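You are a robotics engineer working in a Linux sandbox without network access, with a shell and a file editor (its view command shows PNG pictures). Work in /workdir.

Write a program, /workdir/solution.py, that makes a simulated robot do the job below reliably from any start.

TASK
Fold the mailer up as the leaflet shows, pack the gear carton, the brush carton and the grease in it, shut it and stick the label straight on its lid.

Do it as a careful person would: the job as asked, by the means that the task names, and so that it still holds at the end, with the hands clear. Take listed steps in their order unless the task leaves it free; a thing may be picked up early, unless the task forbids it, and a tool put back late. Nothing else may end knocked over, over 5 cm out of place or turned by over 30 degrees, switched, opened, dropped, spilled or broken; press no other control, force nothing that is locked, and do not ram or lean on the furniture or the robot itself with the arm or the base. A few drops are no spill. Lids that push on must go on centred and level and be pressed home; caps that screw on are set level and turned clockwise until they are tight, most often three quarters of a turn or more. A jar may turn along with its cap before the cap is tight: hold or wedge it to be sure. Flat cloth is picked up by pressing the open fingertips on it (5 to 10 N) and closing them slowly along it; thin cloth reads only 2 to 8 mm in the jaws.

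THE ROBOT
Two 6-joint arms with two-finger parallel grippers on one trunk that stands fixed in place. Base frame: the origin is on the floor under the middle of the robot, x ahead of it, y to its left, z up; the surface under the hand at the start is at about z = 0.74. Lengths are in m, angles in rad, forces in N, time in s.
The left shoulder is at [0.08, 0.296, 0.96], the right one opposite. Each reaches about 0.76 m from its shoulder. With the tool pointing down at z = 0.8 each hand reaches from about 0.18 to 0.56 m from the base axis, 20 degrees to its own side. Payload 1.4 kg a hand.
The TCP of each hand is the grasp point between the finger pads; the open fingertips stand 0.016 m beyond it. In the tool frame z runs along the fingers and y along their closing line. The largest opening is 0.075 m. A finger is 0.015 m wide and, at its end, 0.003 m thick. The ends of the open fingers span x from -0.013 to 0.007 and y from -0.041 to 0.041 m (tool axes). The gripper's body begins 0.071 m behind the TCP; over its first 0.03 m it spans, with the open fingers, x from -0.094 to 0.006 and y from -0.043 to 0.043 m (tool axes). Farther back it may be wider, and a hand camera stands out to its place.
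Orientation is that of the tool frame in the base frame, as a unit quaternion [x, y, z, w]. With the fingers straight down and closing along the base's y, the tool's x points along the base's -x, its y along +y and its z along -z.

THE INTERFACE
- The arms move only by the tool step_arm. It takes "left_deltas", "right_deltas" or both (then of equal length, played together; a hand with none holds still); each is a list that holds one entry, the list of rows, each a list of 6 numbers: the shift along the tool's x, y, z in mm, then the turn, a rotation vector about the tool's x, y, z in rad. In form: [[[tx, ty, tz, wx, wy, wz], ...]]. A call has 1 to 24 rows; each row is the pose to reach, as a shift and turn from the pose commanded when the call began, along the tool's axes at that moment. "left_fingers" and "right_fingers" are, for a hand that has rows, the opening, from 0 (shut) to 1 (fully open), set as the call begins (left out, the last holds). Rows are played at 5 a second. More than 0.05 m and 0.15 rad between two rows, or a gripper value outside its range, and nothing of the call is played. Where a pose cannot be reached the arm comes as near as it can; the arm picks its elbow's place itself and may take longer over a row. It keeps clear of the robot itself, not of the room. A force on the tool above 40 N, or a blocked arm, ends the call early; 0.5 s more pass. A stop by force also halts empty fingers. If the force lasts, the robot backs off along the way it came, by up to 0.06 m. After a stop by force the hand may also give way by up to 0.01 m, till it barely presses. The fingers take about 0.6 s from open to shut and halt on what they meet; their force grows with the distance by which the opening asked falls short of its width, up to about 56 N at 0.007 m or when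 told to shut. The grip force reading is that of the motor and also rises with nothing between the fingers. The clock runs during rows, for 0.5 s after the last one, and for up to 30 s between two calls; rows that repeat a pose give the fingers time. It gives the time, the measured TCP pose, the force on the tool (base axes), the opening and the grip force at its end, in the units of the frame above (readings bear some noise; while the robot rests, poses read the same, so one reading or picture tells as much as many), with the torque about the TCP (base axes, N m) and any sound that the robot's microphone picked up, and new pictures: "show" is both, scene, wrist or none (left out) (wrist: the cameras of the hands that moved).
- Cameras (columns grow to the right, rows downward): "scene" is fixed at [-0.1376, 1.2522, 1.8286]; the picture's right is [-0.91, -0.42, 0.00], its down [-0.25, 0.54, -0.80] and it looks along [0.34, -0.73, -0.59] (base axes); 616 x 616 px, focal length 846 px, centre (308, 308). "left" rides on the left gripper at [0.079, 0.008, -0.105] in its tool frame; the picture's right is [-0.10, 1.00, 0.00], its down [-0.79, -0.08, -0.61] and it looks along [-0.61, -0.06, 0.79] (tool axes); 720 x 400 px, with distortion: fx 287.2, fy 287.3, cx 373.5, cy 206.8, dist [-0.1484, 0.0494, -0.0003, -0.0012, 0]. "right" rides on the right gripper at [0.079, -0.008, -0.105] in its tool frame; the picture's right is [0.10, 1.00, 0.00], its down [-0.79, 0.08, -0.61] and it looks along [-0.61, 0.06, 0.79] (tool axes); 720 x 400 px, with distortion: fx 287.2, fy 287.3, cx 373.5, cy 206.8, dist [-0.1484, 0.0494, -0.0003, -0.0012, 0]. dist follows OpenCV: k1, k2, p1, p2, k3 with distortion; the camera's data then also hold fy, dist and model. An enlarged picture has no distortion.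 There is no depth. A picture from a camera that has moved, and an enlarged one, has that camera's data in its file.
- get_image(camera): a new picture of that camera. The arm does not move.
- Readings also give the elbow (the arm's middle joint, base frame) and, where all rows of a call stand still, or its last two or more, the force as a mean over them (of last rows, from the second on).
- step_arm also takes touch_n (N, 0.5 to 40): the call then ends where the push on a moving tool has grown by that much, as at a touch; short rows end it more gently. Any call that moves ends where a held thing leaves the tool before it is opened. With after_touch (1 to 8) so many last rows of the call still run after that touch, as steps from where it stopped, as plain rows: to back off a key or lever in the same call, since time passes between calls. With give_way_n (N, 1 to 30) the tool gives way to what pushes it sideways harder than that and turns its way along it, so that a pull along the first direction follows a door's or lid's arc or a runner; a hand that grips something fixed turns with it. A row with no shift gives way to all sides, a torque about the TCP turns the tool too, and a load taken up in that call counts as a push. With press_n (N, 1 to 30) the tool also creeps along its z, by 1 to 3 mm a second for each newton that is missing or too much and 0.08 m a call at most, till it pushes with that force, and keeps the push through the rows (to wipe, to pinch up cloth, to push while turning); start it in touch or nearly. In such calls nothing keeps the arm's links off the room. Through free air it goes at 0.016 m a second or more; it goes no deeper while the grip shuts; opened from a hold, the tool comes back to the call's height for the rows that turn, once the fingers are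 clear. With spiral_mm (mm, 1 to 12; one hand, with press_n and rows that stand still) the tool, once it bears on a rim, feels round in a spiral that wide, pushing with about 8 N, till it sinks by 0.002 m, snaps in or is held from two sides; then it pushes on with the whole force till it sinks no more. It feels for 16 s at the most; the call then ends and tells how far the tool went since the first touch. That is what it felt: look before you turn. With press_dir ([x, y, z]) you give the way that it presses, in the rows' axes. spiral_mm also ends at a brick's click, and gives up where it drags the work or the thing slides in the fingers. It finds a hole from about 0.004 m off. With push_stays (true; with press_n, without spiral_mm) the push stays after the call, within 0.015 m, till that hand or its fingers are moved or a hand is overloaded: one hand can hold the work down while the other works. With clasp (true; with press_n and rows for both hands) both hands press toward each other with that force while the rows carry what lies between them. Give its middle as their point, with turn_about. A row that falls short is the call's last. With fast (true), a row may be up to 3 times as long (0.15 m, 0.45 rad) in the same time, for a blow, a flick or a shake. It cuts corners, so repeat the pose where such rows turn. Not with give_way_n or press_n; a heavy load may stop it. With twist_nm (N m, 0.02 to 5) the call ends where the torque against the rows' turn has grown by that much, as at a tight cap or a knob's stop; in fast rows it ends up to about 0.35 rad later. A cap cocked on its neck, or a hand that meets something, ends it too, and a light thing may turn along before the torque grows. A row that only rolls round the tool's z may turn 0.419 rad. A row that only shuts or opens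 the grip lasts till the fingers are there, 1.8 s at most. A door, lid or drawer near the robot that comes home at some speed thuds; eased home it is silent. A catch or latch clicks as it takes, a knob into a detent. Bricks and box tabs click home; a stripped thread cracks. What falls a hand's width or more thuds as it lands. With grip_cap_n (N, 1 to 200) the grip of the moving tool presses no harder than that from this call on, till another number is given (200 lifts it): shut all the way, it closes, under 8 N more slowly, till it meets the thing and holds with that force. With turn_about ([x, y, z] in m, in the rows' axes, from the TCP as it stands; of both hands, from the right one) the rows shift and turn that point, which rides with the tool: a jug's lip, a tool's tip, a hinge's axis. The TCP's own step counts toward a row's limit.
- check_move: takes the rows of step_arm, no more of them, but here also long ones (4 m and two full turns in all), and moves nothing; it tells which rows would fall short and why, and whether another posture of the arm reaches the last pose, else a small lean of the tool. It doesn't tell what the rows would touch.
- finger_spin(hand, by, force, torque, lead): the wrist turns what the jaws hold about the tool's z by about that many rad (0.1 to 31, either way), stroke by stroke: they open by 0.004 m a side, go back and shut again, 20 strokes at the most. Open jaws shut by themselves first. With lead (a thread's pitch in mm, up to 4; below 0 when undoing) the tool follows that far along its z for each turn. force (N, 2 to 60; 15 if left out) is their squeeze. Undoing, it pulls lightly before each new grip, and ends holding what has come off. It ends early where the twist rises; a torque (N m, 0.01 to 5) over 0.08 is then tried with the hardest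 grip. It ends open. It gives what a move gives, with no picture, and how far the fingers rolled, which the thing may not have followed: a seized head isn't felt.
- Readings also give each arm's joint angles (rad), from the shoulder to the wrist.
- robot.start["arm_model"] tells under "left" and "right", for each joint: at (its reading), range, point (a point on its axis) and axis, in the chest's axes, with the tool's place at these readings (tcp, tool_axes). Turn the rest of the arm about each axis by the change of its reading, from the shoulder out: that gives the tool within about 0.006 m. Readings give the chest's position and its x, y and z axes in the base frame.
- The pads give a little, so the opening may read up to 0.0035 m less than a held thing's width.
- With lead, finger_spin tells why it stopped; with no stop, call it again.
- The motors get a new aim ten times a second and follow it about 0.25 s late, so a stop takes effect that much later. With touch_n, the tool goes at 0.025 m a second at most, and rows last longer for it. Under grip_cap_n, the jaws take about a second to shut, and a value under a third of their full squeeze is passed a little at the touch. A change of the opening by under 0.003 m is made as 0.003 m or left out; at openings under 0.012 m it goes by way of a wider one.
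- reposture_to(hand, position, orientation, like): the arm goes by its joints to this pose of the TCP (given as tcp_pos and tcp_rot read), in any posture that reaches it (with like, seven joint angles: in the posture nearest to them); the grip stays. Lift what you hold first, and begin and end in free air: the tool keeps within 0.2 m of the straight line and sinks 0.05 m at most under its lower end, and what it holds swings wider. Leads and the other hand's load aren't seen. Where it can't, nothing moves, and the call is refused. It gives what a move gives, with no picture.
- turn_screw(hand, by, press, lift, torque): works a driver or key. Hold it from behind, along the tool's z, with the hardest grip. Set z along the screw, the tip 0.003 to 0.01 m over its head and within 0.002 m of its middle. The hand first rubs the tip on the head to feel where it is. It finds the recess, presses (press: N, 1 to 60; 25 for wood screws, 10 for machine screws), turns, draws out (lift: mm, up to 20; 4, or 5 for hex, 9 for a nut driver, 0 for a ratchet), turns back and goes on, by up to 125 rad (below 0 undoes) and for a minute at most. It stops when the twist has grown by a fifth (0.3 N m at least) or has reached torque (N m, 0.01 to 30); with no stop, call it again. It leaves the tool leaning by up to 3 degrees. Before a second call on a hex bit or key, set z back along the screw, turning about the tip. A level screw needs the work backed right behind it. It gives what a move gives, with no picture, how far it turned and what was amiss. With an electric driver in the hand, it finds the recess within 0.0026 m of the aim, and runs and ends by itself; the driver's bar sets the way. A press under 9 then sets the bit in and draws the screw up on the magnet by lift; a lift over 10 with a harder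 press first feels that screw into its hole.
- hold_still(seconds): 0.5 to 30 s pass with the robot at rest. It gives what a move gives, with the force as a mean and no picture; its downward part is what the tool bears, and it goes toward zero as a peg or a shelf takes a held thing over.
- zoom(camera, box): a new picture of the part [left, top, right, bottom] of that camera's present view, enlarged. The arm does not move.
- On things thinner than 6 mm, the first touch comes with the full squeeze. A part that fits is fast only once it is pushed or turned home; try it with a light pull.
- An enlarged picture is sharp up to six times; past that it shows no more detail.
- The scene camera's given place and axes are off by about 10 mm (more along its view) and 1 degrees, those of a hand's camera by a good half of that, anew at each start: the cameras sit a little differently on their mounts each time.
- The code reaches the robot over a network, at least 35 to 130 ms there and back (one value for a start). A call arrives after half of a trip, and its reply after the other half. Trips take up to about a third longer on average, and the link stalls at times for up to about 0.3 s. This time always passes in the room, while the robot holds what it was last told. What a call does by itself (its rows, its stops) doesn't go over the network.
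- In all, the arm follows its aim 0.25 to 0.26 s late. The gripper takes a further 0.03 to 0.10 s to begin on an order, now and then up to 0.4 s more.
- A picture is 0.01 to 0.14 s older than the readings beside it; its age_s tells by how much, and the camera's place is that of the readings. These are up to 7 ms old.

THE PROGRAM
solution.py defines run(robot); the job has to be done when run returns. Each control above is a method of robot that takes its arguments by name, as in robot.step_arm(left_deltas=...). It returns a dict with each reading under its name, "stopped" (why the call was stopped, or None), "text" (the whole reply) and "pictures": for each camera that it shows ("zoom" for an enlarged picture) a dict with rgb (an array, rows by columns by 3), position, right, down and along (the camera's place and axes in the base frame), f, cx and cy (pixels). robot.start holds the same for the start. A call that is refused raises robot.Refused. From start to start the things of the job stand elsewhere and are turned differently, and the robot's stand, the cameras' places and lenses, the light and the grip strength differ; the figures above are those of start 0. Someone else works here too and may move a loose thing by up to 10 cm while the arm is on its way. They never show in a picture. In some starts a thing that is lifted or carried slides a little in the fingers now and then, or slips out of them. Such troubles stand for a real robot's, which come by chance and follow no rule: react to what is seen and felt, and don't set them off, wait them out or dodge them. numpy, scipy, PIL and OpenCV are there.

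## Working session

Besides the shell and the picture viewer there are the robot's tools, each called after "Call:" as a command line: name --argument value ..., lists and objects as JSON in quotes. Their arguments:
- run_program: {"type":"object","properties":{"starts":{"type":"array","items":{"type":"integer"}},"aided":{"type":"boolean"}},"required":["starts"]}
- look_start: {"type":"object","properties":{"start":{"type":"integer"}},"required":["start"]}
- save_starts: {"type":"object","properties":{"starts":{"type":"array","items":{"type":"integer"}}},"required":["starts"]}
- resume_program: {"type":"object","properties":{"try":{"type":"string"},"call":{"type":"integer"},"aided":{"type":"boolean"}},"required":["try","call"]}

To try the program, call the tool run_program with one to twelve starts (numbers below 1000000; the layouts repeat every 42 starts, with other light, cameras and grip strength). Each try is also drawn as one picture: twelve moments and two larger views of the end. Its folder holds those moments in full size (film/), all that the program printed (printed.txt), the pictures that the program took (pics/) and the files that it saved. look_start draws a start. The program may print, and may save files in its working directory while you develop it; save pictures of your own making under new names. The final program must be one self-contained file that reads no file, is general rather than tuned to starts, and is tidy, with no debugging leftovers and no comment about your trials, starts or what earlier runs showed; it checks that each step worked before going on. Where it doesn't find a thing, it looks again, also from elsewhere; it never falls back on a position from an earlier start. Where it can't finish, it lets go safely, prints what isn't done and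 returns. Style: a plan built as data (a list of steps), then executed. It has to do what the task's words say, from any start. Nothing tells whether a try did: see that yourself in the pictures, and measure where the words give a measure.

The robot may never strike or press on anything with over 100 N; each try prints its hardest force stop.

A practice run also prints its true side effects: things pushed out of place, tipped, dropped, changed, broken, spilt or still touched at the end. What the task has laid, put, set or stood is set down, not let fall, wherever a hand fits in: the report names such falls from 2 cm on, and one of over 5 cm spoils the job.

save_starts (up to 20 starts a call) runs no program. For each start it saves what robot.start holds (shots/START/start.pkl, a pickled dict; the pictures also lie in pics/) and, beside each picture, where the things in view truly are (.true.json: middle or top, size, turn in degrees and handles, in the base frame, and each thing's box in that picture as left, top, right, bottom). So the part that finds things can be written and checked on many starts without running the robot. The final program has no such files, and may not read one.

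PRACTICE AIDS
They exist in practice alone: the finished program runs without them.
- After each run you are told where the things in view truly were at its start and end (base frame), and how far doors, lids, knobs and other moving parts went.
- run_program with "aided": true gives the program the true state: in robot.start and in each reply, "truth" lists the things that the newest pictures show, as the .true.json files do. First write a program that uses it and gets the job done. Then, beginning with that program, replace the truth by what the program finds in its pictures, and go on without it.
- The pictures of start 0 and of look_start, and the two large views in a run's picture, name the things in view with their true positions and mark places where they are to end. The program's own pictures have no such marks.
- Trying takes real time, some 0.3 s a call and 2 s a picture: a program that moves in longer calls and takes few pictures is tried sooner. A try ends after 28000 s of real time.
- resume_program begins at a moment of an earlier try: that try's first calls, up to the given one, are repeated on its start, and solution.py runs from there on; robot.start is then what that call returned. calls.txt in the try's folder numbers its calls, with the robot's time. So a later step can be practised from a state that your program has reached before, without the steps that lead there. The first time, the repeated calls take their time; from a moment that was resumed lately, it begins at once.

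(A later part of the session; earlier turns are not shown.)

```bash
cd /workdir; cat src/m_job.py
```

```text
# ---------------------------------------------------------------- the robot at work

def apart(a, b):
    """How far two poses on the bench differ, a turn counting as its sweep at 0.15 m."""
    return max(np.linalg.norm((a - b)[:2, 3]), 0.15 * abs(wrap(heading(a) - heading(b))))


Cargo = namedtuple("Cargo", "name grasp origin")
BENCH_GRID = np.mgrid[0.22:0.73:0.04, -0.5:0.53:0.04, BENCH:BENCH + 1].reshape(3, -1).T
PATCH = np.vstack([_disc(diameter, 0)[::4] for diameter in (35, 80, 140)])
BOX_INSIDE = np.mgrid[-80:81:4, -48:49:4, 16:17].reshape(3, -1).T * MM


class Job:
    """What the robot knows of the bench, and its means to look and to act."""

    def __init__(self, robot):
        self.rig = Rig(robot)
        self.scene_view = View(robot.start["pictures"]["scene"])
        self.survey = Survey(self.rig.arms, self.scene_view.frame)
        self.room = Room(self.rig.arms)
        self.pilot = Pilot(self.rig, self.room, self.scene_view.frame[:3, 3])
        self.berths, self.grip, self.anchor, self.cargo, self.fumbled = {}, None, None, None, None
        self.locked, self.packed, self.packing_cast = set(), set(), None

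    # ---- looking

    def camera_pose(self, camera):
        return self.survey.scene if camera == "scene" else self.rig.arms[camera].tip @ self.rig.arms[camera].camera

    def look(self, camera):
        view = self.rig.look(camera)
        view.frame, view.camera = self.camera_pose(camera), camera
        return view

    def zoom(self, points):
        """An enlarged scene picture of these points."""
        side = self.scene_view.rgb.shape[0]
        pixels = np.nan_to_num(self.scene_view.project(points, self.survey.scene))
        half = np.clip(np.ptp(pixels, axis=0).max() / 2 + 12, side / 10, side / 2 - 1)
        middle = np.clip((pixels.min(0) + pixels.max(0)) / 2, half, side - half)
        view = self.rig.zoom("scene", np.r_[middle - half, middle + half])
        view.frame, view.camera = self.survey.scene @ inverse(self.survey.given) @ view.frame, "scene"
        return view

    def look_at(self, name, points, nearest=0.22, farthest=0.36, tried=()):
        self.fly(name, self.pilot.vantage(name, points, nearest, farthest, tried), 0.0, rest=2)
        return self.look(name)

    def card_points(self, creases=()):
        """Points on the mailer, more of them on what these creases swing."""
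        frames = panel_frames(self.room.angles)
        return np.vstack([apply(self.room.box @ frames[name], CARD_POINTS[name][::24 if name in creases else 90])
                          for name in PANELS])

    def sightings(self, *views):
        balls = np.vstack([self.pilot.bulk(name)[0] for name in HANDS]).astype(float)
        return [Sighting(view, balls, 2.5 if view.camera in self.holders else 1.0) for view in views]

    def measure(self, sightings, creases=()):
        """Fit the mailer to some pictures, searching all round if it has been moved; returns the fit if it is sound."""
        room = self.room
        fit = MailerFit(sightings, room.box, room.angles, creases, self.locked)
        if not fit.sound:
            sightings = sightings + self.sightings(self.look("scene"))
            fit = max([fit] + [MailerFit(sightings, box, room.angles, creases, self.locked)
                               for box in likely_places(sightings, room.box, room.angles)], key=lambda fit: fit.score)
        if fit.sound:
            room.box, room.angles = fit.flat, fit.angles
            if room.angles["lid"] >= HELD_SHUT:
                room.angles["tuck"] = 177 - room.angles["lid"]
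            return fit

    def inspect(self, name, creases=()):
        """Measure the mailer, and above all these creases, with a free hand's camera and the others.
        What doesn't show well is looked at again from elsewhere."""
        sightings, eyes, unseen, fit = [], [], creases, None
        for _ in range(3):
            points = self.card_points(unseen)
            view = self.look_at(name, points, tried=eyes)
            eyes.append(view.frame[:3, 3])
            sightings = sightings[:1] * bool(fit) + self.sightings(view, self.zoom(points), *map(self.look, self.holders))
            fit = self.measure(sightings, creases)
            unseen = fit.unseen(creases) if fit else creases
            if fit and (not unseen or len(eyes) > 1):
                break
        if not fit:
            raise Failed("the mailer can't be made out")

    def notice(self, name, view):
        """Look for an item or the label in a picture, near its last place first."""
        kind, room = KINDS[name], self.room
        last = room.place_of(name)
        place = None if last is None else spot(view, kind, last[:2, 3] - 0.06, last[:2, 3] + 0.06)
        if place is None:
            place = spot(view, kind, (0.18, -0.6), (0.78, 0.6))
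        if place is None:
            return False
        if name == "label":
            place = place @ flat_pose(0, 0, np.pi * (place[0, 1] < 0))
            room.label = place @ pose([0, -LABEL_LENGTH / 2, kind.size[2]])
            room.feeder = Thing(place @ pose([0, 0.0425, 0]), (0.12, 0.118, 0.075))
        else:
            turned = 0.0 if last is None else heading(last) - heading(place)
            turned = turned if kind.ring is not None else np.pi * round(turned / np.pi)
            room.items[name] = Thing(place @ flat_pose(0, 0, turned), kind.size)
        return True

    def find(self, name):
        """Search for an item or the label: at its last place, from the scene camera, then wherever it may have been missed."""
        known, grid, eyes = self.room.place_of(name), BENCH_GRID + UP * KINDS[name].size[2], []
        odds = np.where(grid[:, 1] * self.rig.arms[LABELLER if name == "label" else PACKER].side > 0, 1.0, 0.2)

        def from_hand(place):
            view = self.look_at(HANDS[int(place[1] < 0)], place + PATCH, 0.25, 0.42, eyes[-1:])
            eyes.append(view.frame[:3, 3])
            whole = in_wrist_view(view.frame[None], (grid[:, None] + _disc(90, 0)[::8]).reshape(-1, 3)).reshape(-1, 4).all(1)
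            odds[whole & (np.linalg.norm(grid - eyes[-1], axis=1) < 0.45)] *= 0.1
            return view

        def from_scene():
            for hand in HANDS:
                self.park(hand)
            self.rig.wait(0.5)
            return self.look("scene")

        def likeliest():
            near = np.linalg.norm(grid[:, None] - grid, axis=2) < 0.1
            best = (near @ odds).argmax()
            odds[near[best]] *= 0.5
            return from_hand(grid[best])

        for look in ([partial(from_hand, known[:3, 3])] * 2 if known is not None else []) + [from_scene] + [likeliest] * 16:
            with suppress(Failed):
                if self.notice(name, look()):
                    return
        raise Failed(f"the {name} is nowhere to be seen")

    # ---- moving

    @property
    def holders(self):
        return [self.grip.cast.hand(role) for role in self.grip.hold.roles] if self.grip else []

    def park(self, name):
        if name not in self.berths:
            self.berths[name] = self.pilot.berth(name)
        if np.abs(self.rig.arms[name].aim - self.berths[name]).max() > 0.05:
            self.pilot.fly(name, self.berths[name], 0.0, rest=0)

    def make_way(self, name, tips):
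        """Park the other hand if it is idle and in the way of these poses."""
        other = other_hand(name)
        q = self.rig.arms[name].linkage.joints(np.array(tips))
        if other not in self.holders and (ball_gaps(self.pilot.bulk(name, q, 0.04), self.pilot.bulk(other)) < 0.03).any():
            self.park(other)

    def fly(self, name, goal, width=None, rest=0):
        self.make_way(name, [blend(self.rig.arms[name].aim, goal, 0.5), goal])
        self.pilot.fly(name, goal, width, rest)

    def play(self, moves, frame=None):
        """Play moves given in a frame: the box's unless told otherwise, and for a hand that holds on, its anchor."""
        frame, clicks = self.room.box if frame is None else frame, self.rig.clicks
        frames = {name: self.anchor if name in self.holders and self.grip.hold is not BACKSTOP else frame for name in HANDS}
        movers = [name for name in HANDS if any(name in move.paths for move in moves)]
        if len(movers) == 1:
            self.make_way(movers[0], [frames[movers[0]] @ tip for move in moves for tip, _ in move.paths[movers[0]]])
        arrived = set(self.holders)
        for move in moves:
            if move.clicks and self.rig.clicks >= clicks + move.clicks:
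                continue
            paths = {name: [(frames[name] @ tip, frames[name][:3, :3] @ push) for tip, push in path]
                     for name, path in move.paths.items()}
            for name in [name for name in paths if name not in arrived]:
                arrived.add(name)
                if np.abs(self.rig.arms[name].aim - paths[name][0][0]).max() > 0.05:
                    self.pilot.fly(name, paths[name][0][0], move.fingers.get(name))
            self.rig.move(paths, move.pace, move.fingers, **move.options)
            self.room.angles = {**self.room.angles, **move.card}
            for name, path in paths.items():
                self.verify(name, move, *path[-1])
                if move.taps:
                    frames[name] = self.room.box = self.feel(name, path[-1][0], move.taps) @ frames[name]
            if move.dwell:
                self.rig.wait(move.dwell)

    def verify(self, name, move, tip, push):
        arm = self.rig.arms[name]
        if move.exact:
            self.rig.settle(name, tip, push)
        if move.firm and name not in self.holders and np.linalg.norm((arm.aim - arm.tip)[:3, 3]) > 0.012:
            raise Failed(f"the {name} hand slid off")
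        if move.span and not move.span[0] < arm.width < move.span[1]:
            raise Failed(f"the {name} hand has no proper grip")

    def feel(self, name, over, offsets):
        """Tap the card at these offsets ahead of a pose till the fingertips sink into slots; returns the shift to there."""
        arm, heights = self.rig.arms[name], []
        for offset in offsets:
            shift = pose(-unit(over[:3, 0] * [1, 1, 0]) * offset * MM)
            down = raised(shift @ over, -3)
            self.rig.move({name: [shift @ over, shift @ over, down, (down, press(4))]}, 0.005, rest=2)
            heights.append(arm.tip[2, 3])
            if heights[-1] < np.median(heights[:-1] or heights) - 1 * MM:
                return shift
            self.rig.move({name: [down, shift @ over]}, 0.005, rest=0)
        raise Failed(f"the {name} hand doesn't find the slots")

    def approach(self, name, moves):
        """Go to where a hand's moves begin and look at the mailer from there, since someone may have moved it."""
        first = next(move for move in moves if name in move.paths)
        for _ in range(3):
            seen = self.room.box
            self.fly(name, seen @ first.paths[name][0][0], 0.0, rest=2)
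            if not self.measure(self.sightings(self.look(name), self.zoom(self.card_points()))):
                self.inspect(name)
            if apart(seen, self.room.box) < 0.015:
                break

    def take(self, grip):
        if grip == self.grip:
            return
        self.leave()
        if grip.hold:
            cast, hold = grip
            self.approach(cast.hand(HOLDER), cast.moves(hold.take(cast.angles(self.room.angles))))
            self.play(cast.moves(hold.take(cast.angles(self.room.angles))))
            self.grip, self.anchor = grip, self.room.box

    def leave(self):
        if self.grip:
            self.play(self.grip.cast.moves(self.grip.hold.leave(self.grip.cast.angles(self.room.angles))))
            self.grip = None

    def carry(self, leg):
        """Take the mailer along a leg of its route, and correct what it then is off by."""
        cast, hold = leg.grip
        self.take(leg.grip)
        if WORKER not in hold.roles:
            self.park(cast.worker)
        for boxes in (leg.boxes[1:], leg.boxes[-1:]):
            mirror = MIRROR if cast.side < 0 else np.eye(4)
            shifts = [inverse(self.anchor) @ box @ inverse(self.room.box) @ self.anchor for box in boxes]
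            self.play(cast.moves([hold.carry([mirror @ shift @ mirror for shift in shifts])]))
            self.anchor, self.room.box = self.anchor @ shifts[-1], boxes[-1]
            self.play(cast.moves(hold.take(self.room.angles)[-1:]))
            if WORKER in hold.roles:
                self.leave()
            self.inspect(cast.worker)
            if self.grip is None or apart(self.room.box, boxes[-1]) < 0.006:
                break

    def pick_up(self, name, choose):
        """Hover over an item till it is seen to lie still, then lift it. Choose gives a grasp and what goes with it."""
        for _ in range(4):
            grasp, rest = choose()
            planned, cast = self.room.items[name].frame, Cast(grasp.hand, 1)
            self.play(cast.moves([hover_move(grasp.tip, grasp.width)]), planned @ grasp.skew)
            if not self.notice(name, self.look(grasp.hand)):
                self.find(name)
            elif apart(planned, self.room.items[name].frame) < 0.02:
                place, self.fumbled = self.room.items[name].frame @ grasp.skew, name
                self.play(cast.moves(pick_moves(grasp.tip, grasp.width)), place)
                self.pilot.loads[grasp.hand], self.cargo, self.fumbled = ITEM_LOAD, Cargo(name, grasp, place), None
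                del self.room.items[name]
                return rest
        raise Failed(f"the {name} doesn't lie where it was seen")

    def unload(self):
        self.pilot.loads[self.cargo.grasp.hand], self.cargo = NO_LOAD, None

    def put_on_bench(self, place):
        name, grasp, _ = self.cargo
        self.play(Cast(grasp.hand, 1).moves(put_moves(grasp.tip, grasp.width, 35)), place)
        self.unload()
        self.room.items[name] = Thing(place, KINDS[name].size)

    def set_aside(self, name, box, angles, sweeps):
        self.leave()
        self.put_on_bench(self.pick_up(name, partial(side_place, self.room, name, box, angles, sweeps)))

    def locate(self, name):
        """Find out where an item that has left the hand has got to: into the box, or else onto the bench."""
        inside, eyes = apply(self.room.box, BOX_INSIDE), []
        for _ in range(2 if len(self.locked) == 2 * len(LOCKED) else 0):
            view = self.look_at(min(HANDS, key=self.pilot.distance_to_box), inside[::23], 0.2, 0.3, eyes)
            eyes.append(view.frame[:3, 3])
            if KINDS[name].shows(view.colours(view.project(inside)[None])).sum() > 18:
                self.packed.add(name)
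                return
        self.find(name)
        if (np.abs(apply(inverse(self.room.box), self.room.items[name].frame[:3, 3])) < BOX_INSIDE.max(0))[:2].all() and eyes:
            self.packed.add(name)
            del self.room.items[name]

    # ---- after a setback

    def lift_clear(self, name):
        """Take the load off a hand that is near something, open it unless it carries, and lift it."""
        arm = self.rig.arms[name]
        if self.pilot.gaps(name, arm.posture[None], arm.width)[0] < 0.02:
            width = min(arm.width + 0.018, 0.075) if arm.width > 0.0005 else 0.0
            with suppress(Failed):
                self.rig.move({name: arm.tip}, fingers={} if len(self.pilot.loads[name]) else {name: width}, grip_cap_n=200, rest=2)
            way = UP if len(self.pilot.loads[name]) else unit(UP - arm.aim[:3, 2])
            for _ in range(3):
                with suppress(Failed):
                    self.rig.move({name: pose(0.025 * way) @ arm.aim}, 0.013, rest=0)

    def let_go(self):
        """Free both hands: the mailer is set down, and an item that is still in the fingers goes back to its place."""
        if self.cargo:
            arm = self.rig.arms[self.cargo.grasp.hand]
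            if arm.width < self.cargo.grasp.width + 0.004:
                self.rig.move({arm.name: arm.aim}, fingers={arm.name: 0.0}, grip_cap_n=18, rest=6)
            if not 0.012 < arm.width < self.cargo.grasp.width + 0.004:
                self.unload()
        holder = self.grip.cast.hand(HOLDER) if self.grip and WORKER not in self.grip.hold.roles else None
        for name in HANDS:
            if name != holder:
                self.lift_clear(name)
        if holder:
            held = self.rig.arms[holder].aim @ inverse(self.grip.cast.tip(self.grip.hold.tip))
            if held[2, 2] > 0.98 and apart(held, self.anchor) > 0.02:
                self.anchor = self.room.box = flat_pose(*held[:2, 3], heading(held), self.anchor[2, 3])
            try:
                self.leave()
            except Failed:
                self.lift_clear(holder)
        self.grip = None
        if self.cargo:
            self.put_on_bench(self.cargo.origin)

    def take_stock(self, creases):
        """Look the mailer over, and find any item that has gone astray."""
        self.inspect(min((name for name in HANDS if not len(self.pilot.loads[name])), key=self.pilot.distance_to_box), creases)
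        if self.fumbled:
            self.find(self.fumbled)
            self.fumbled = None
        for name in ITEMS:
            if name not in self.room.items and name not in self.packed:
                self.locate(name)
```

```bash
cd /workdir; cat src/l_fit.py; cat src/h_rehearse.py
```

```text
# ---------------------------------------------------------------- measuring the half-folded mailer

def _panel_edges(spacing=5.0):
    """Points all round every panel of the flat pattern: the panel's number, the point, the edge's direction."""
    samples = [_edge_samples(outline, spacing) for *_, outline in PANELS.values()]
    points, normals = (np.pad(np.vstack(part), ((0, 0), (0, 1))) for part in zip(*samples))
    return np.repeat(np.arange(len(PANELS)), [len(p) for p, _ in samples]), points * MM, np.cross(UP, normals)


def _swings(crease, panel):
    return panel is not None and (panel == crease or _swings(crease, PANELS[panel][0]))


EDGE_PANELS, EDGE_POINTS, EDGE_WAYS = _panel_edges()
SWINGS = np.array([[_swings(crease, panel) for panel in PANELS] for crease in CREASES])
HINGES = np.array([[np.r_[PANELS[crease][1], 0] * MM, np.r_[PANELS[crease][2], 0]] for crease in CREASES])

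# The edges that a picture should show. Where the card ends against something else, the normal points out of it.
Edges = namedtuple("Edges", "panels points pixels normals outline scale")


class Sighting:
    """A picture of the mailer, with the balls of the arms as they then stood."""

    def __init__(self, view, balls, doubt):
        self.view, self.doubt = view, doubt
        eye = view.frame[:3, 3]
        self.balls = balls[np.linalg.norm(balls[:, :3] - eye, axis=1) > balls[:, 3] + 0.015] - [0, 0, 0, 0.002]
        rgb = view.smooth
        light = np.log(rgb[..., 0] + rgb[..., 1] + 40)
        gy, gx = np.gradient(light)
        self.tensor = cv2.GaussianBlur(np.dstack([gx * gx, 2 * gx * gy, gy * gy]), (0, 0), 1.1)
        dark = (rgb.max(-1) < 95) & (np.ptp(rgb, axis=-1) < 0.16 * rgb.max(-1) + 4)
        dark = cv2.morphologyEx(dark.astype(np.uint8), cv2.MORPH_OPEN, np.ones((5, 5), np.uint8)) > 0
        self.layers = np.dstack([rgb[..., 0] - rgb[..., 1], is_card(rgb), is_bench(rgb) & ~dark, dark]).astype(np.float32)

    def edges(self, box, stack, chosen):
        """The chosen edge points that lie in the open, for the mailer at this pose."""
        view, camera = self.view, inverse(box) @ self.view.frame
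        eye, frames = camera[:3, 3], stack[EDGE_PANELS[chosen]]
        points = np.einsum("nij,nj->ni", frames[:, :3, :3], EDGE_POINTS[chosen]) + frames[:, :3, 3]
        ways = np.einsum("nij,nj->ni", frames[:, :3, :3], EDGE_WAYS[chosen])
        across = np.cross(unit(points - eye), ways)
        keep = view.holds(view.project(points, camera), 4) & (np.linalg.norm(across, axis=1) > 0.3)
        keep &= card_hits(stack, eye, points)[1] > -2.5 * MM
        keep[keep] = ~balls_hide(self.balls[None], view.frame[None, :3, 3], apply(box, points[keep]))[0]
        panels, points, ways, across, faces = EDGE_PANELS[chosen][keep], points[keep], ways[keep], unit(across[keep]), frames[keep, :3, 2]
        beside = points + np.array([1.5, 4, -1.5, -4])[:, None, None] * MM * across
        hit, behind = (part.reshape(4, -1) for part in card_hits(stack, eye, beside.reshape(-1, 3)))
        side = (hit[:2] < 0).all(0) * 1.0 - ((hit[2:] < 0).all(0) & (hit[:2] >= 0).any(0))
        bend = np.abs((stack[hit[0], :3, 2] * stack[hit[2], :3, 2]).sum(1))
        step = np.abs((behind[0] - behind[2]) * (unit(points - eye) * faces).sum(1))
        inner = (hit >= 0).all(0) & (hit[0] != hit[2]) & ((bend < 0.85) | (step > 0.008))
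        across *= np.where(side < 0, -1, 1)[:, None]
        points += (np.abs(side) * np.sign((faces * across).sum(1)) * CARD / 2)[:, None] * faces
        pixels, ahead, out = view.project(points + MM * np.array([0 * ways, ways, across]), camera)
        normals = unit((ahead - pixels) @ [[0, 1], [-1, 0]])
        scale = ((out - pixels) * normals).sum(1)
        keep = ((side != 0) | inner) & np.isfinite(scale)
        return Edges(*(part[keep] for part in (panels, points, pixels, normals * np.sign(scale)[:, None], side != 0, np.abs(scale))))

    def match(self, edges, reach):
        """For each edge point: how many pixels off the picture shows the edge, how clearly, and its vote on the model."""
        if not len(edges.points):
            return np.zeros((3, 0))
        steps = np.arange(-reach - 3, reach + 3.01, 0.5)
        grid = (edges.pixels[:, None] + steps[:, None] * edges.normals[:, None]).astype(np.float32)
        tint, card, bench, dark = np.moveaxis(cv2.remap(self.layers, grid, None, cv2.INTER_LINEAR, None, cv2.BORDER_REPLICATE), -1, 0)
        x, y = edges.normals.T
        energy = np.einsum("nsk,kn->ns", cv2.remap(self.tensor, grid, None, cv2.INTER_LINEAR), [x * x, x * y, y * y])
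        cardless = 1 - np.maximum(card[:, 10:-2], card[:, 12:]) - dark[:, 10:-2]
        ends = (tint[:, 4:-8] - tint[:, 8:-4]).clip(0) / 22 * (np.maximum(card[:, :-12], card[:, 3:-9]) > 0.4) * (cardless > 0.4)
        folds = np.sqrt(energy[:, 6:-6].clip(0)) / 0.045 * (np.minimum(card[:, :-12], card[:, 12:]) > 0.4)
        strength = np.where(edges.outline[:, None], ends, folds)
        before, here, after = strength[:, :-2], strength[:, 1:-1], strength[:, 2:]
        peaks = np.minimum(here, 1.3) * (here >= before) * (here >= after) * (1 - 0.5 * (steps[7:-7] / reach) ** 2)
        k, best, middle = np.arange(len(peaks)), peaks.argmax(1), len(steps) // 2
        offset = steps[7:-7][best] + 0.25 * ((before - after) / np.minimum(before - 2 * here + after, -1e-3))[k, best].clip(-1, 1)
        clarity = peaks[k, best].clip(0, 1)
        hidden = (dark[:, [0, middle, -1]].max(1) > 0.5) | (card[:, 0] + bench[:, 0] < 0.3)
        vote = np.where(edges.outline, clarity - 0.45, 0.6 * (clarity - 0.5))
        return offset, clarity, np.where(bench[:, 0] > 0.5, -1.0, np.where(hidden, vote.clip(0), vote))

    def cover(self, points):
        """For sets of points in the base frame: how many of each set show as card, less those that show as bench."""
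        grid = np.nan_to_num(self.view.project(points), nan=-99).astype(np.float32)
        return cv2.remap(cv2.GaussianBlur(self.layers[..., 1] - self.layers[..., 2], (0, 0), 2), grid, None, cv2.INTER_LINEAR).sum(1)


def likely_places(sightings, box, angles, count=3):
    """Poses of the mailer near this one at which it best covers the card in the pictures."""
    points = np.vstack([apply(frame, CARD_POINTS[name]) for name, frame in panel_frames(angles).items()])[::17]
    shifts = np.arange(-0.12, 0.121, 0.01)
    places = np.array(list(product(shifts, shifts, np.arange(-42, 43, 6) * DEG))) + [*box[:2, 3], heading(box)]
    boxes = flat_poses(places)
    spread = points @ boxes[:, :3, :3].swapaxes(1, 2) + boxes[:, None, :3, 3]
    worth = sum(sighting.cover(spread) for sighting in sightings)
    for _ in range(count):
        best = worth.argmax()
        yield boxes[best]
        worth[np.abs((places - places[best]) / [0.025, 0.025, 10 * DEG]).max(1) < 1] = -np.inf


class MailerFit:
    """The mailer's pose and crease angles, fitted to the edges in some pictures.
    Loose creases may be at any angle, locked ones are known, and the rest is probably as expected."""

    def __init__(self, sightings, box, angles, loose=(), locked=()):
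        self.sightings, self.box, self.angles = sightings, box, {crease: angles.get(crease, 0.0) for crease in CREASES}
        self.expected, self.offsets = dict(self.angles), np.zeros((len(sightings), 6))
        self.leeway = np.array([0.5 if crease in locked else 8.0 if crease in loose else 4.0 for crease in CREASES])
        free = [crease for crease in CREASES if crease not in locked and "top" not in crease]
        loose = [crease for crease in free if crease in loose]
        self.refine((14, 9, 5), self.fixed_by(loose), 0.4)
        for k, crease in enumerate(loose):
            self.scan(crease, self.fixed_by(loose[k + 1:]))
        self.refine((8, 5, 3), self.fixed_by(()))
        for _ in range(4):
            self.tally()
            doubted = [crease for crease in free if self.against[crease] > 6 + 0.3 * self.support[crease]]
            if not doubted:
                break
            before = self.score, self.box, dict(self.angles), dict(self.expected), self.offsets
            free.remove(doubted[0])
            self.scan(doubted[0], self.fixed_by(()))
            self.refine((6, 3), self.fixed_by(()))
            if self.tally() < before[0]:
                _, self.box, self.angles, self.expected, self.offsets = before
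        self.refine((3,), self.fixed_by(()))
        self.tally()

    @staticmethod
    def fixed_by(creases):
        """The panels that none of these creases swings."""
        return ~SWINGS[[crease in creases for crease in CREASES]].any(0)

    @property
    def flat(self):
        return flat_pose(*self.box[:2, 3], heading(self.box), BENCH + CARD / 2)

    @property
    def sound(self):
        return self.score > 45 and self.agreement > 0.68 - 0.0003 * self.score

    def unseen(self, creases):
        """Those of the creases whose angle rests on too little of the pictures."""
        return [crease for crease in creases if self.support[crease] < 5 and "top" not in crease and "inner" not in crease]

    def votes(self, angles, chosen, reach):
        """The panel and the vote of each chosen edge point that shows."""
        stack = panel_stack(angles)
        edges = [sighting.edges(self.box @ nudge(offset), stack, chosen) for sighting, offset in zip(self.sightings, self.offsets)]
        return (np.concatenate([part.panels for part in edges]),
                np.concatenate([sighting.match(part, reach)[2] for sighting, part in zip(self.sightings, edges)]))

    def tally(self):
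        """Add up the votes for and against what each crease swings; returns their sum over the whole mailer."""
        panels, votes = self.votes(self.angles, np.ones(len(EDGE_PANELS), bool), 2)
        swung = SWINGS[:, panels]
        self.support, self.against = (dict(zip(CREASES, swung @ part.clip(0))) for part in (votes, -votes))
        self.score, self.agreement = votes.sum(), votes.clip(0).sum() / max(np.abs(votes).sum(), 1)
        return self.score

    def scan(self, crease, panels):
        """Try a crease at all angles, judging by those of these panels that it swings."""
        chosen = (panels & SWINGS[CREASES.index(crease)])[EDGE_PANELS]
        chosen[np.flatnonzero(chosen)[::2]] = chosen.sum() < 120
        if "inner" in crease:
            tried = [{crease: 0.55 * roll, PANELS[crease][0]: 0.45 * roll} for roll in range(-6, 190, 4)]
        else:
            tried = [{crease: angle} for angle in range(-12, 125, 2 if crease == "back" else 3)]
        worth = [self.votes({**self.angles, **change}, chosen, 4)[1].sum() + 2 * (abs(change[crease] - self.expected[crease]) < 12)
                 for change in tried]
        self.angles.update(tried[np.argmax(worth)])
        self.expected.update(tried[np.argmax(worth)])
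        self.refine((5,), panels)

    def refine(self, reaches, panels, give=1.0):
        """Gauss-Newton steps on the edges of these panels. Each picture may see the mailer a little offset."""
        chosen, count = panels[EDGE_PANELS], len(CREASES)
        doubts = [sighting.doubt * np.repeat([MM, 0.2 * DEG], 3) for sighting in self.sightings]
        firmness = np.concatenate([give * self.leeway, [0.02, 0.02, 0.5 * MM, 0.4 * DEG, 0.4 * DEG, 0.1], *doubts]) ** -2.0
        for reach in reaches:
            stack = panel_stack(self.angles)
            rows, misses, weights, noise = map(np.concatenate, zip(*(self.equations(k, stack, chosen, reach)
                                                                     for k in range(len(self.sightings)))))
            now = np.r_[[self.angles[crease] - self.expected[crease] for crease in CREASES],
                        twist(inverse(self.flat) @ self.box), self.offsets.ravel()]
            step = np.zeros(len(now))
            for _ in range(4):
                weighted = rows.T * weights / (1 + ((misses - rows @ step) / np.maximum(noise, reach / 4)) ** 2) ** 2
                step = np.linalg.solve(weighted @ rows + np.diag(firmness), weighted @ misses - firmness * now)
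            self.angles = {crease: self.angles[crease] + change for crease, change in zip(CREASES, step)}
            self.box, self.offsets = self.box @ nudge(step[count:count + 6]), self.offsets + step[count + 6:].reshape(-1, 6)

    def equations(self, k, stack, chosen, reach):
        """For picture k: how each edge point moves with the unknowns, how far it is off, its weight and its noise."""
        sighting, box, count = self.sightings[k], self.box @ nudge(self.offsets[k]), len(CREASES)
        edges = sighting.edges(box, stack, chosen)
        miss, clarity, _ = sighting.match(edges, reach)
        moved = sighting.view.project(edges.points + np.eye(3)[:, None] * MM, inverse(box) @ sighting.view.frame)
        slope = np.nan_to_num(((moved - edges.pixels) * edges.normals).sum(-1).T / MM)
        torque = np.cross(edges.points, slope)
        origins, axes = np.einsum("cij,ckj->kci", stack[1:, :3, :3], HINGES)
        rows = np.zeros((len(miss), count + 6 + self.offsets.size))
        rows[:, :count] = (torque @ axes.T + slope @ np.cross(origins + stack[1:, :3, 3], axes).T) * SWINGS.T[edges.panels] * DEG
        rows[:, count:count + 6] = rows[:, count + 6 + 6 * k:count + 12 + 6 * k] = np.c_[slope, torque]
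        noise = np.hypot(0.5, 0.5 * edges.scale) * np.where(edges.outline, 1, 1.7)
        return rows, miss, (clarity - 0.3).clip(0) / (2 * noise) ** 2, noise


# ---------------------------------------------------------------- rehearsing moves
# A margin is the least clearance (m) that moves keep from everything, joints' ends included; below 0 they can't be made.

AMPLE = 0.022
FLOOR_CORNERS = np.array([(x, y, 0) for x in (-80, 80) for y in (-52, 52)]) * MM


def _card_points(spacing=6.0):
    points = {}
    for name, (*_, outline) in PANELS.items():
        low, high = np.min(outline, 0), np.max(outline, 0)
        grid = np.mgrid[low[0] + 3:high[0]:spacing, low[1] + 3:high[1]:spacing].reshape(2, -1).T
        flat = np.vstack([grid[_inside(outline, grid)], outline, _edge_samples(outline, 4.0)[0]])
        points[name] = np.c_[flat, np.zeros(len(flat))] * MM
    return points


CARD_POINTS = _card_points()


def card_blocks(angles, box=np.eye(4)):
    return [Block(box @ frame, CARD_POINTS[name].min(0) - UP * CARD / 2, CARD_POINTS[name].max(0) + UP * CARD / 2)
            for name, frame in panel_frames(angles).items()]


def penalty(margin):
    return np.where(margin > 0, (1 - np.minimum(margin, AMPLE) / AMPLE) ** 2, np.inf)


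class Thing:
    """Something on the bench, with its frame in the middle of its underside."""

    def __init__(self, frame, size):
        self.frame, self.size = frame, np.array(size)

    @property
    def block(self):
        return Block(self.frame, self.size * [-0.5, -0.5, 0], self.size * [0.5, 0.5, 1])

    @property
    def outline(self):
        corners = np.array([(-1, -1), (1, -1), (1, 1), (-1, 1)]) * self.size[:2] / 2
        points = np.vstack([corners, _edge_samples(corners, 0.015)[0]])
        return apply(self.frame, np.c_[points, np.zeros(len(points))])


class Stand:
    """The robot's column, which card that juts out over the bench's edge can meet."""
    size = np.array([0.17, 0.17, 0.05])
    outline = np.array([(0.088 * np.cos(angle), 0.088 * np.sin(angle), BENCH) for angle in np.linspace(-1.6, 1.6, 17)])


class Room:
    """The arms and what stands round them."""

    def __init__(self, arms):
        self.arms = arms
        self.edge, self.leaflet, self.feeder, self.label, self.items = 0.0, None, None, None, {}
        self.box, self.angles = None, {name: 0.0 for name in CREASES}

    def place_of(self, name):
        """Where the middle of an item or the label was last seen, if it was."""
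        if name == "label" and self.label is not None:
            return self.label @ pose([0, LABEL_LENGTH / 2, 0])
        return self.items[name].frame if name in self.items else None

    @property
    def blocks(self):
        blocks = TRUNK + ([self.feeder.block] if self.feeder else [])
        if self.leaflet:
            depth, length, height = self.leaflet.size
            foot = self.leaflet.frame @ pose([-depth / 2, 0, 0], turn([0, 20 * DEG, 0]))
            blocks = blocks + [Block(foot, (0, -length / 2, 0), (depth, length / 2, height))]
        return blocks

    @property
    def fixtures(self):
        return [thing for thing in (self.feeder, self.leaflet, Stand) if thing]

    @property
    def loose_blocks(self):
        card = card_blocks(self.angles, self.box) if self.box is not None else []
        return [block for block in card if block.top > BENCH + 0.008] + [item.block for item in self.items.values()]

    def gaps(self, balls):
        """How clear of the room an arm stands; the fingers may come down to the bench."""
        above = (balls[:, :ARM_BALLS + len(PALM), 2] - balls[:, :ARM_BALLS + len(PALM), 3]).min(1) - BENCH + 0.008
        return np.minimum(least_gaps(self.blocks, balls[:, 2:]), above)

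    def postures(self, name, tips):
        """Joints for fingertip poses, with their margin to the joints' ends."""
        arm = self.arms[name]
        q = arm.linkage.joints(tips)
        return q, 0.15 * (arm.linkage.leeway(q - arm.errors[:6]) - 0.07)


class Rehearsal:
    """Moves laid out as snapshots, to be tried with the box at many places at once."""
    CELL, HALF = 0.003, 130

    def __init__(self, moves, angles=None, support=FLOOR_CORNERS):
        self.shots, self.support, self.fields, self.start, self.grace = [], [support], {}, angles, 0.0
        tips, pushes, widths, lean = {}, {}, {}, np.eye(4)
        for move in moves:
            count = max(len(path) for path in move.paths.values())
            widths, before, leant = {**widths, **move.fingers}, angles, lean
            angles, lean = angles and {**angles, **move.card}, lean if move.lean is None else move.lean
            for k in range(count):
                share = (k + 1) / count
                for name, path in move.paths.items():
                    tips[name], pushes[name] = path[min(k, len(path) - 1)]
                if self.differs(tips, 0.008 if k == count - 1 else 0.025):
                    shape = angles and {name: before[name] + share * (angles[name] - before[name]) for name in angles}
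                    self.shots.append((dict(tips), dict(pushes), widths, shape, blend(leant, lean, share)))
            self.support += [tip[:3, 3] for path in move.paths.values() for tip, push in path if tip[2, 3] < 0.01 and push[2] < -4]
        self.support, self.end = np.vstack(self.support), angles

    def differs(self, tips, least):
        last = self.shots[-1][0] if self.shots else {}
        return any(name not in last or np.abs(tip - last[name]).max(0) @ [0.1, 0.1, 0.1, 1] > least for name, tip in tips.items())

    def margins(self, room, boxes):
        """The margins with the box frame at each of these poses, loose things aside."""
        margin = ((boxes[:, 0, :3] @ self.support.T).min(1) + boxes[:, 0, 3] - room.edge + 0.012) if self.end else np.ones(len(boxes))
        shots = [self.shots[k] for k in sorted(range(len(self.shots)), key=lambda k: k % 4)]
        tests = [partial(self.reach_margins, room, shot[0]) for shot in shots]
        tests += [partial(self.footprint_margins, thing) for thing in room.fixtures if self.end]
        for test in tests + [partial(self.bulk_margins, room, *shot) for shot in shots]:
            alive = np.flatnonzero(margin > 0)
            if len(alive):
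                margin[alive] = np.minimum(margin[alive], test(boxes[alive]))
        return margin

    @staticmethod
    def reach_margins(room, tips, boxes):
        return np.min([room.postures(name, boxes @ tip)[1] for name, tip in tips.items()], 0)

    @staticmethod
    def bulk_margins(room, tips, pushes, widths, shape, lean, boxes):
        """The robot keeps its arms apart as they are commanded, and a hand that pushes is commanded beyond its place."""
        blocks = [block for block in card_blocks(shape, lean) if block.top > 0.03] if shape else []
        gaps, arms = [], []
        for name, tip in tips.items():
            linkage = room.arms[name].linkage
            balls = linkage.balls(linkage.joints(boxes @ tip), hand_balls(widths.get(name, 0.0)))
            wrist = balls[:, 4:ARM_BALLS].copy()
            wrist[..., :3] = (wrist[..., :3] - boxes[:, None, :3, 3]) @ boxes[:, :3, :3]
            gaps += [room.gaps(balls), least_gaps(blocks, wrist)]
            beyond = 0.006 * pushes[name] / max(1.0, np.linalg.norm(pushes[name]) / 4)
            balls[:, ARM_BALLS:, :3] += (boxes[:, :3, :3] @ beyond)[:, None]
            arms.append(balls[:, 3:])
        if len(arms) == 2:
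            gaps += [ball_gaps(a[:, :ARM_BALLS - 3], b) for a, b in (arms, arms[::-1])]
        return np.min(gaps, 0)

    def footprint_margins(self, thing, boxes):
        """Margins between a thing on the bench and all that the card and the hands sweep at its height."""
        height = min(thing.size[2], 0.08) + 0.008
        key = round(height, 2)
        if key not in self.fields:
            free = np.ones((2 * self.HALF,) * 2, np.uint8)
            for tips, _, widths, shape, lean in self.shots:
                for name, frame in (panel_frames(shape) if shape else {}).items():
                    points = apply(lean @ frame, CARD_POINTS[name])
                    free[self.cells(*points[points[:, 2] < height, :2].T)] = 0
                for name, tip in tips.items():
                    balls = placed(hand_balls(widths.get(name, 0.0)), tip[None, :3, 3], tip[None, :3, :3])[0]
                    balls = balls[balls[:, 2] - balls[:, 3] < height]
                    for row, column, radius in zip(*self.cells(*balls[:, :2].T), balls[:, 3] / self.CELL + 1.5):
                        cv2.circle(free, (int(column), int(row)), int(radius), 0, -1)
            free = cv2.morphologyEx(free, cv2.MORPH_OPEN, np.ones((3, 3), np.uint8))
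            self.fields[key] = (cv2.distanceTransform(free, cv2.DIST_L2, 5) - 1.5) * self.CELL
        places = (thing.outline @ [1, 1j, 0] - (boxes[:, :2, 3] @ [1, 1j])[:, None]) * (boxes[:, 0, :2] @ [1, 1j])[:, None]
        return self.fields[key][self.cells(places.real, places.imag)].min(1) + self.grace

    def excuse(self, room):
        """Let the mailer come as near to the fixtures as it already lies."""
        self.grace = np.clip(0.004 - min(self.footprint_margins(thing, room.box[None])[0] for thing in room.fixtures), 0, 0.012)

    def cells(self, x, y):
        return tuple(np.clip(v / self.CELL + self.HALF + 0.5, 0, 2 * self.HALF - 1).astype(int) for v in (y, x))
```

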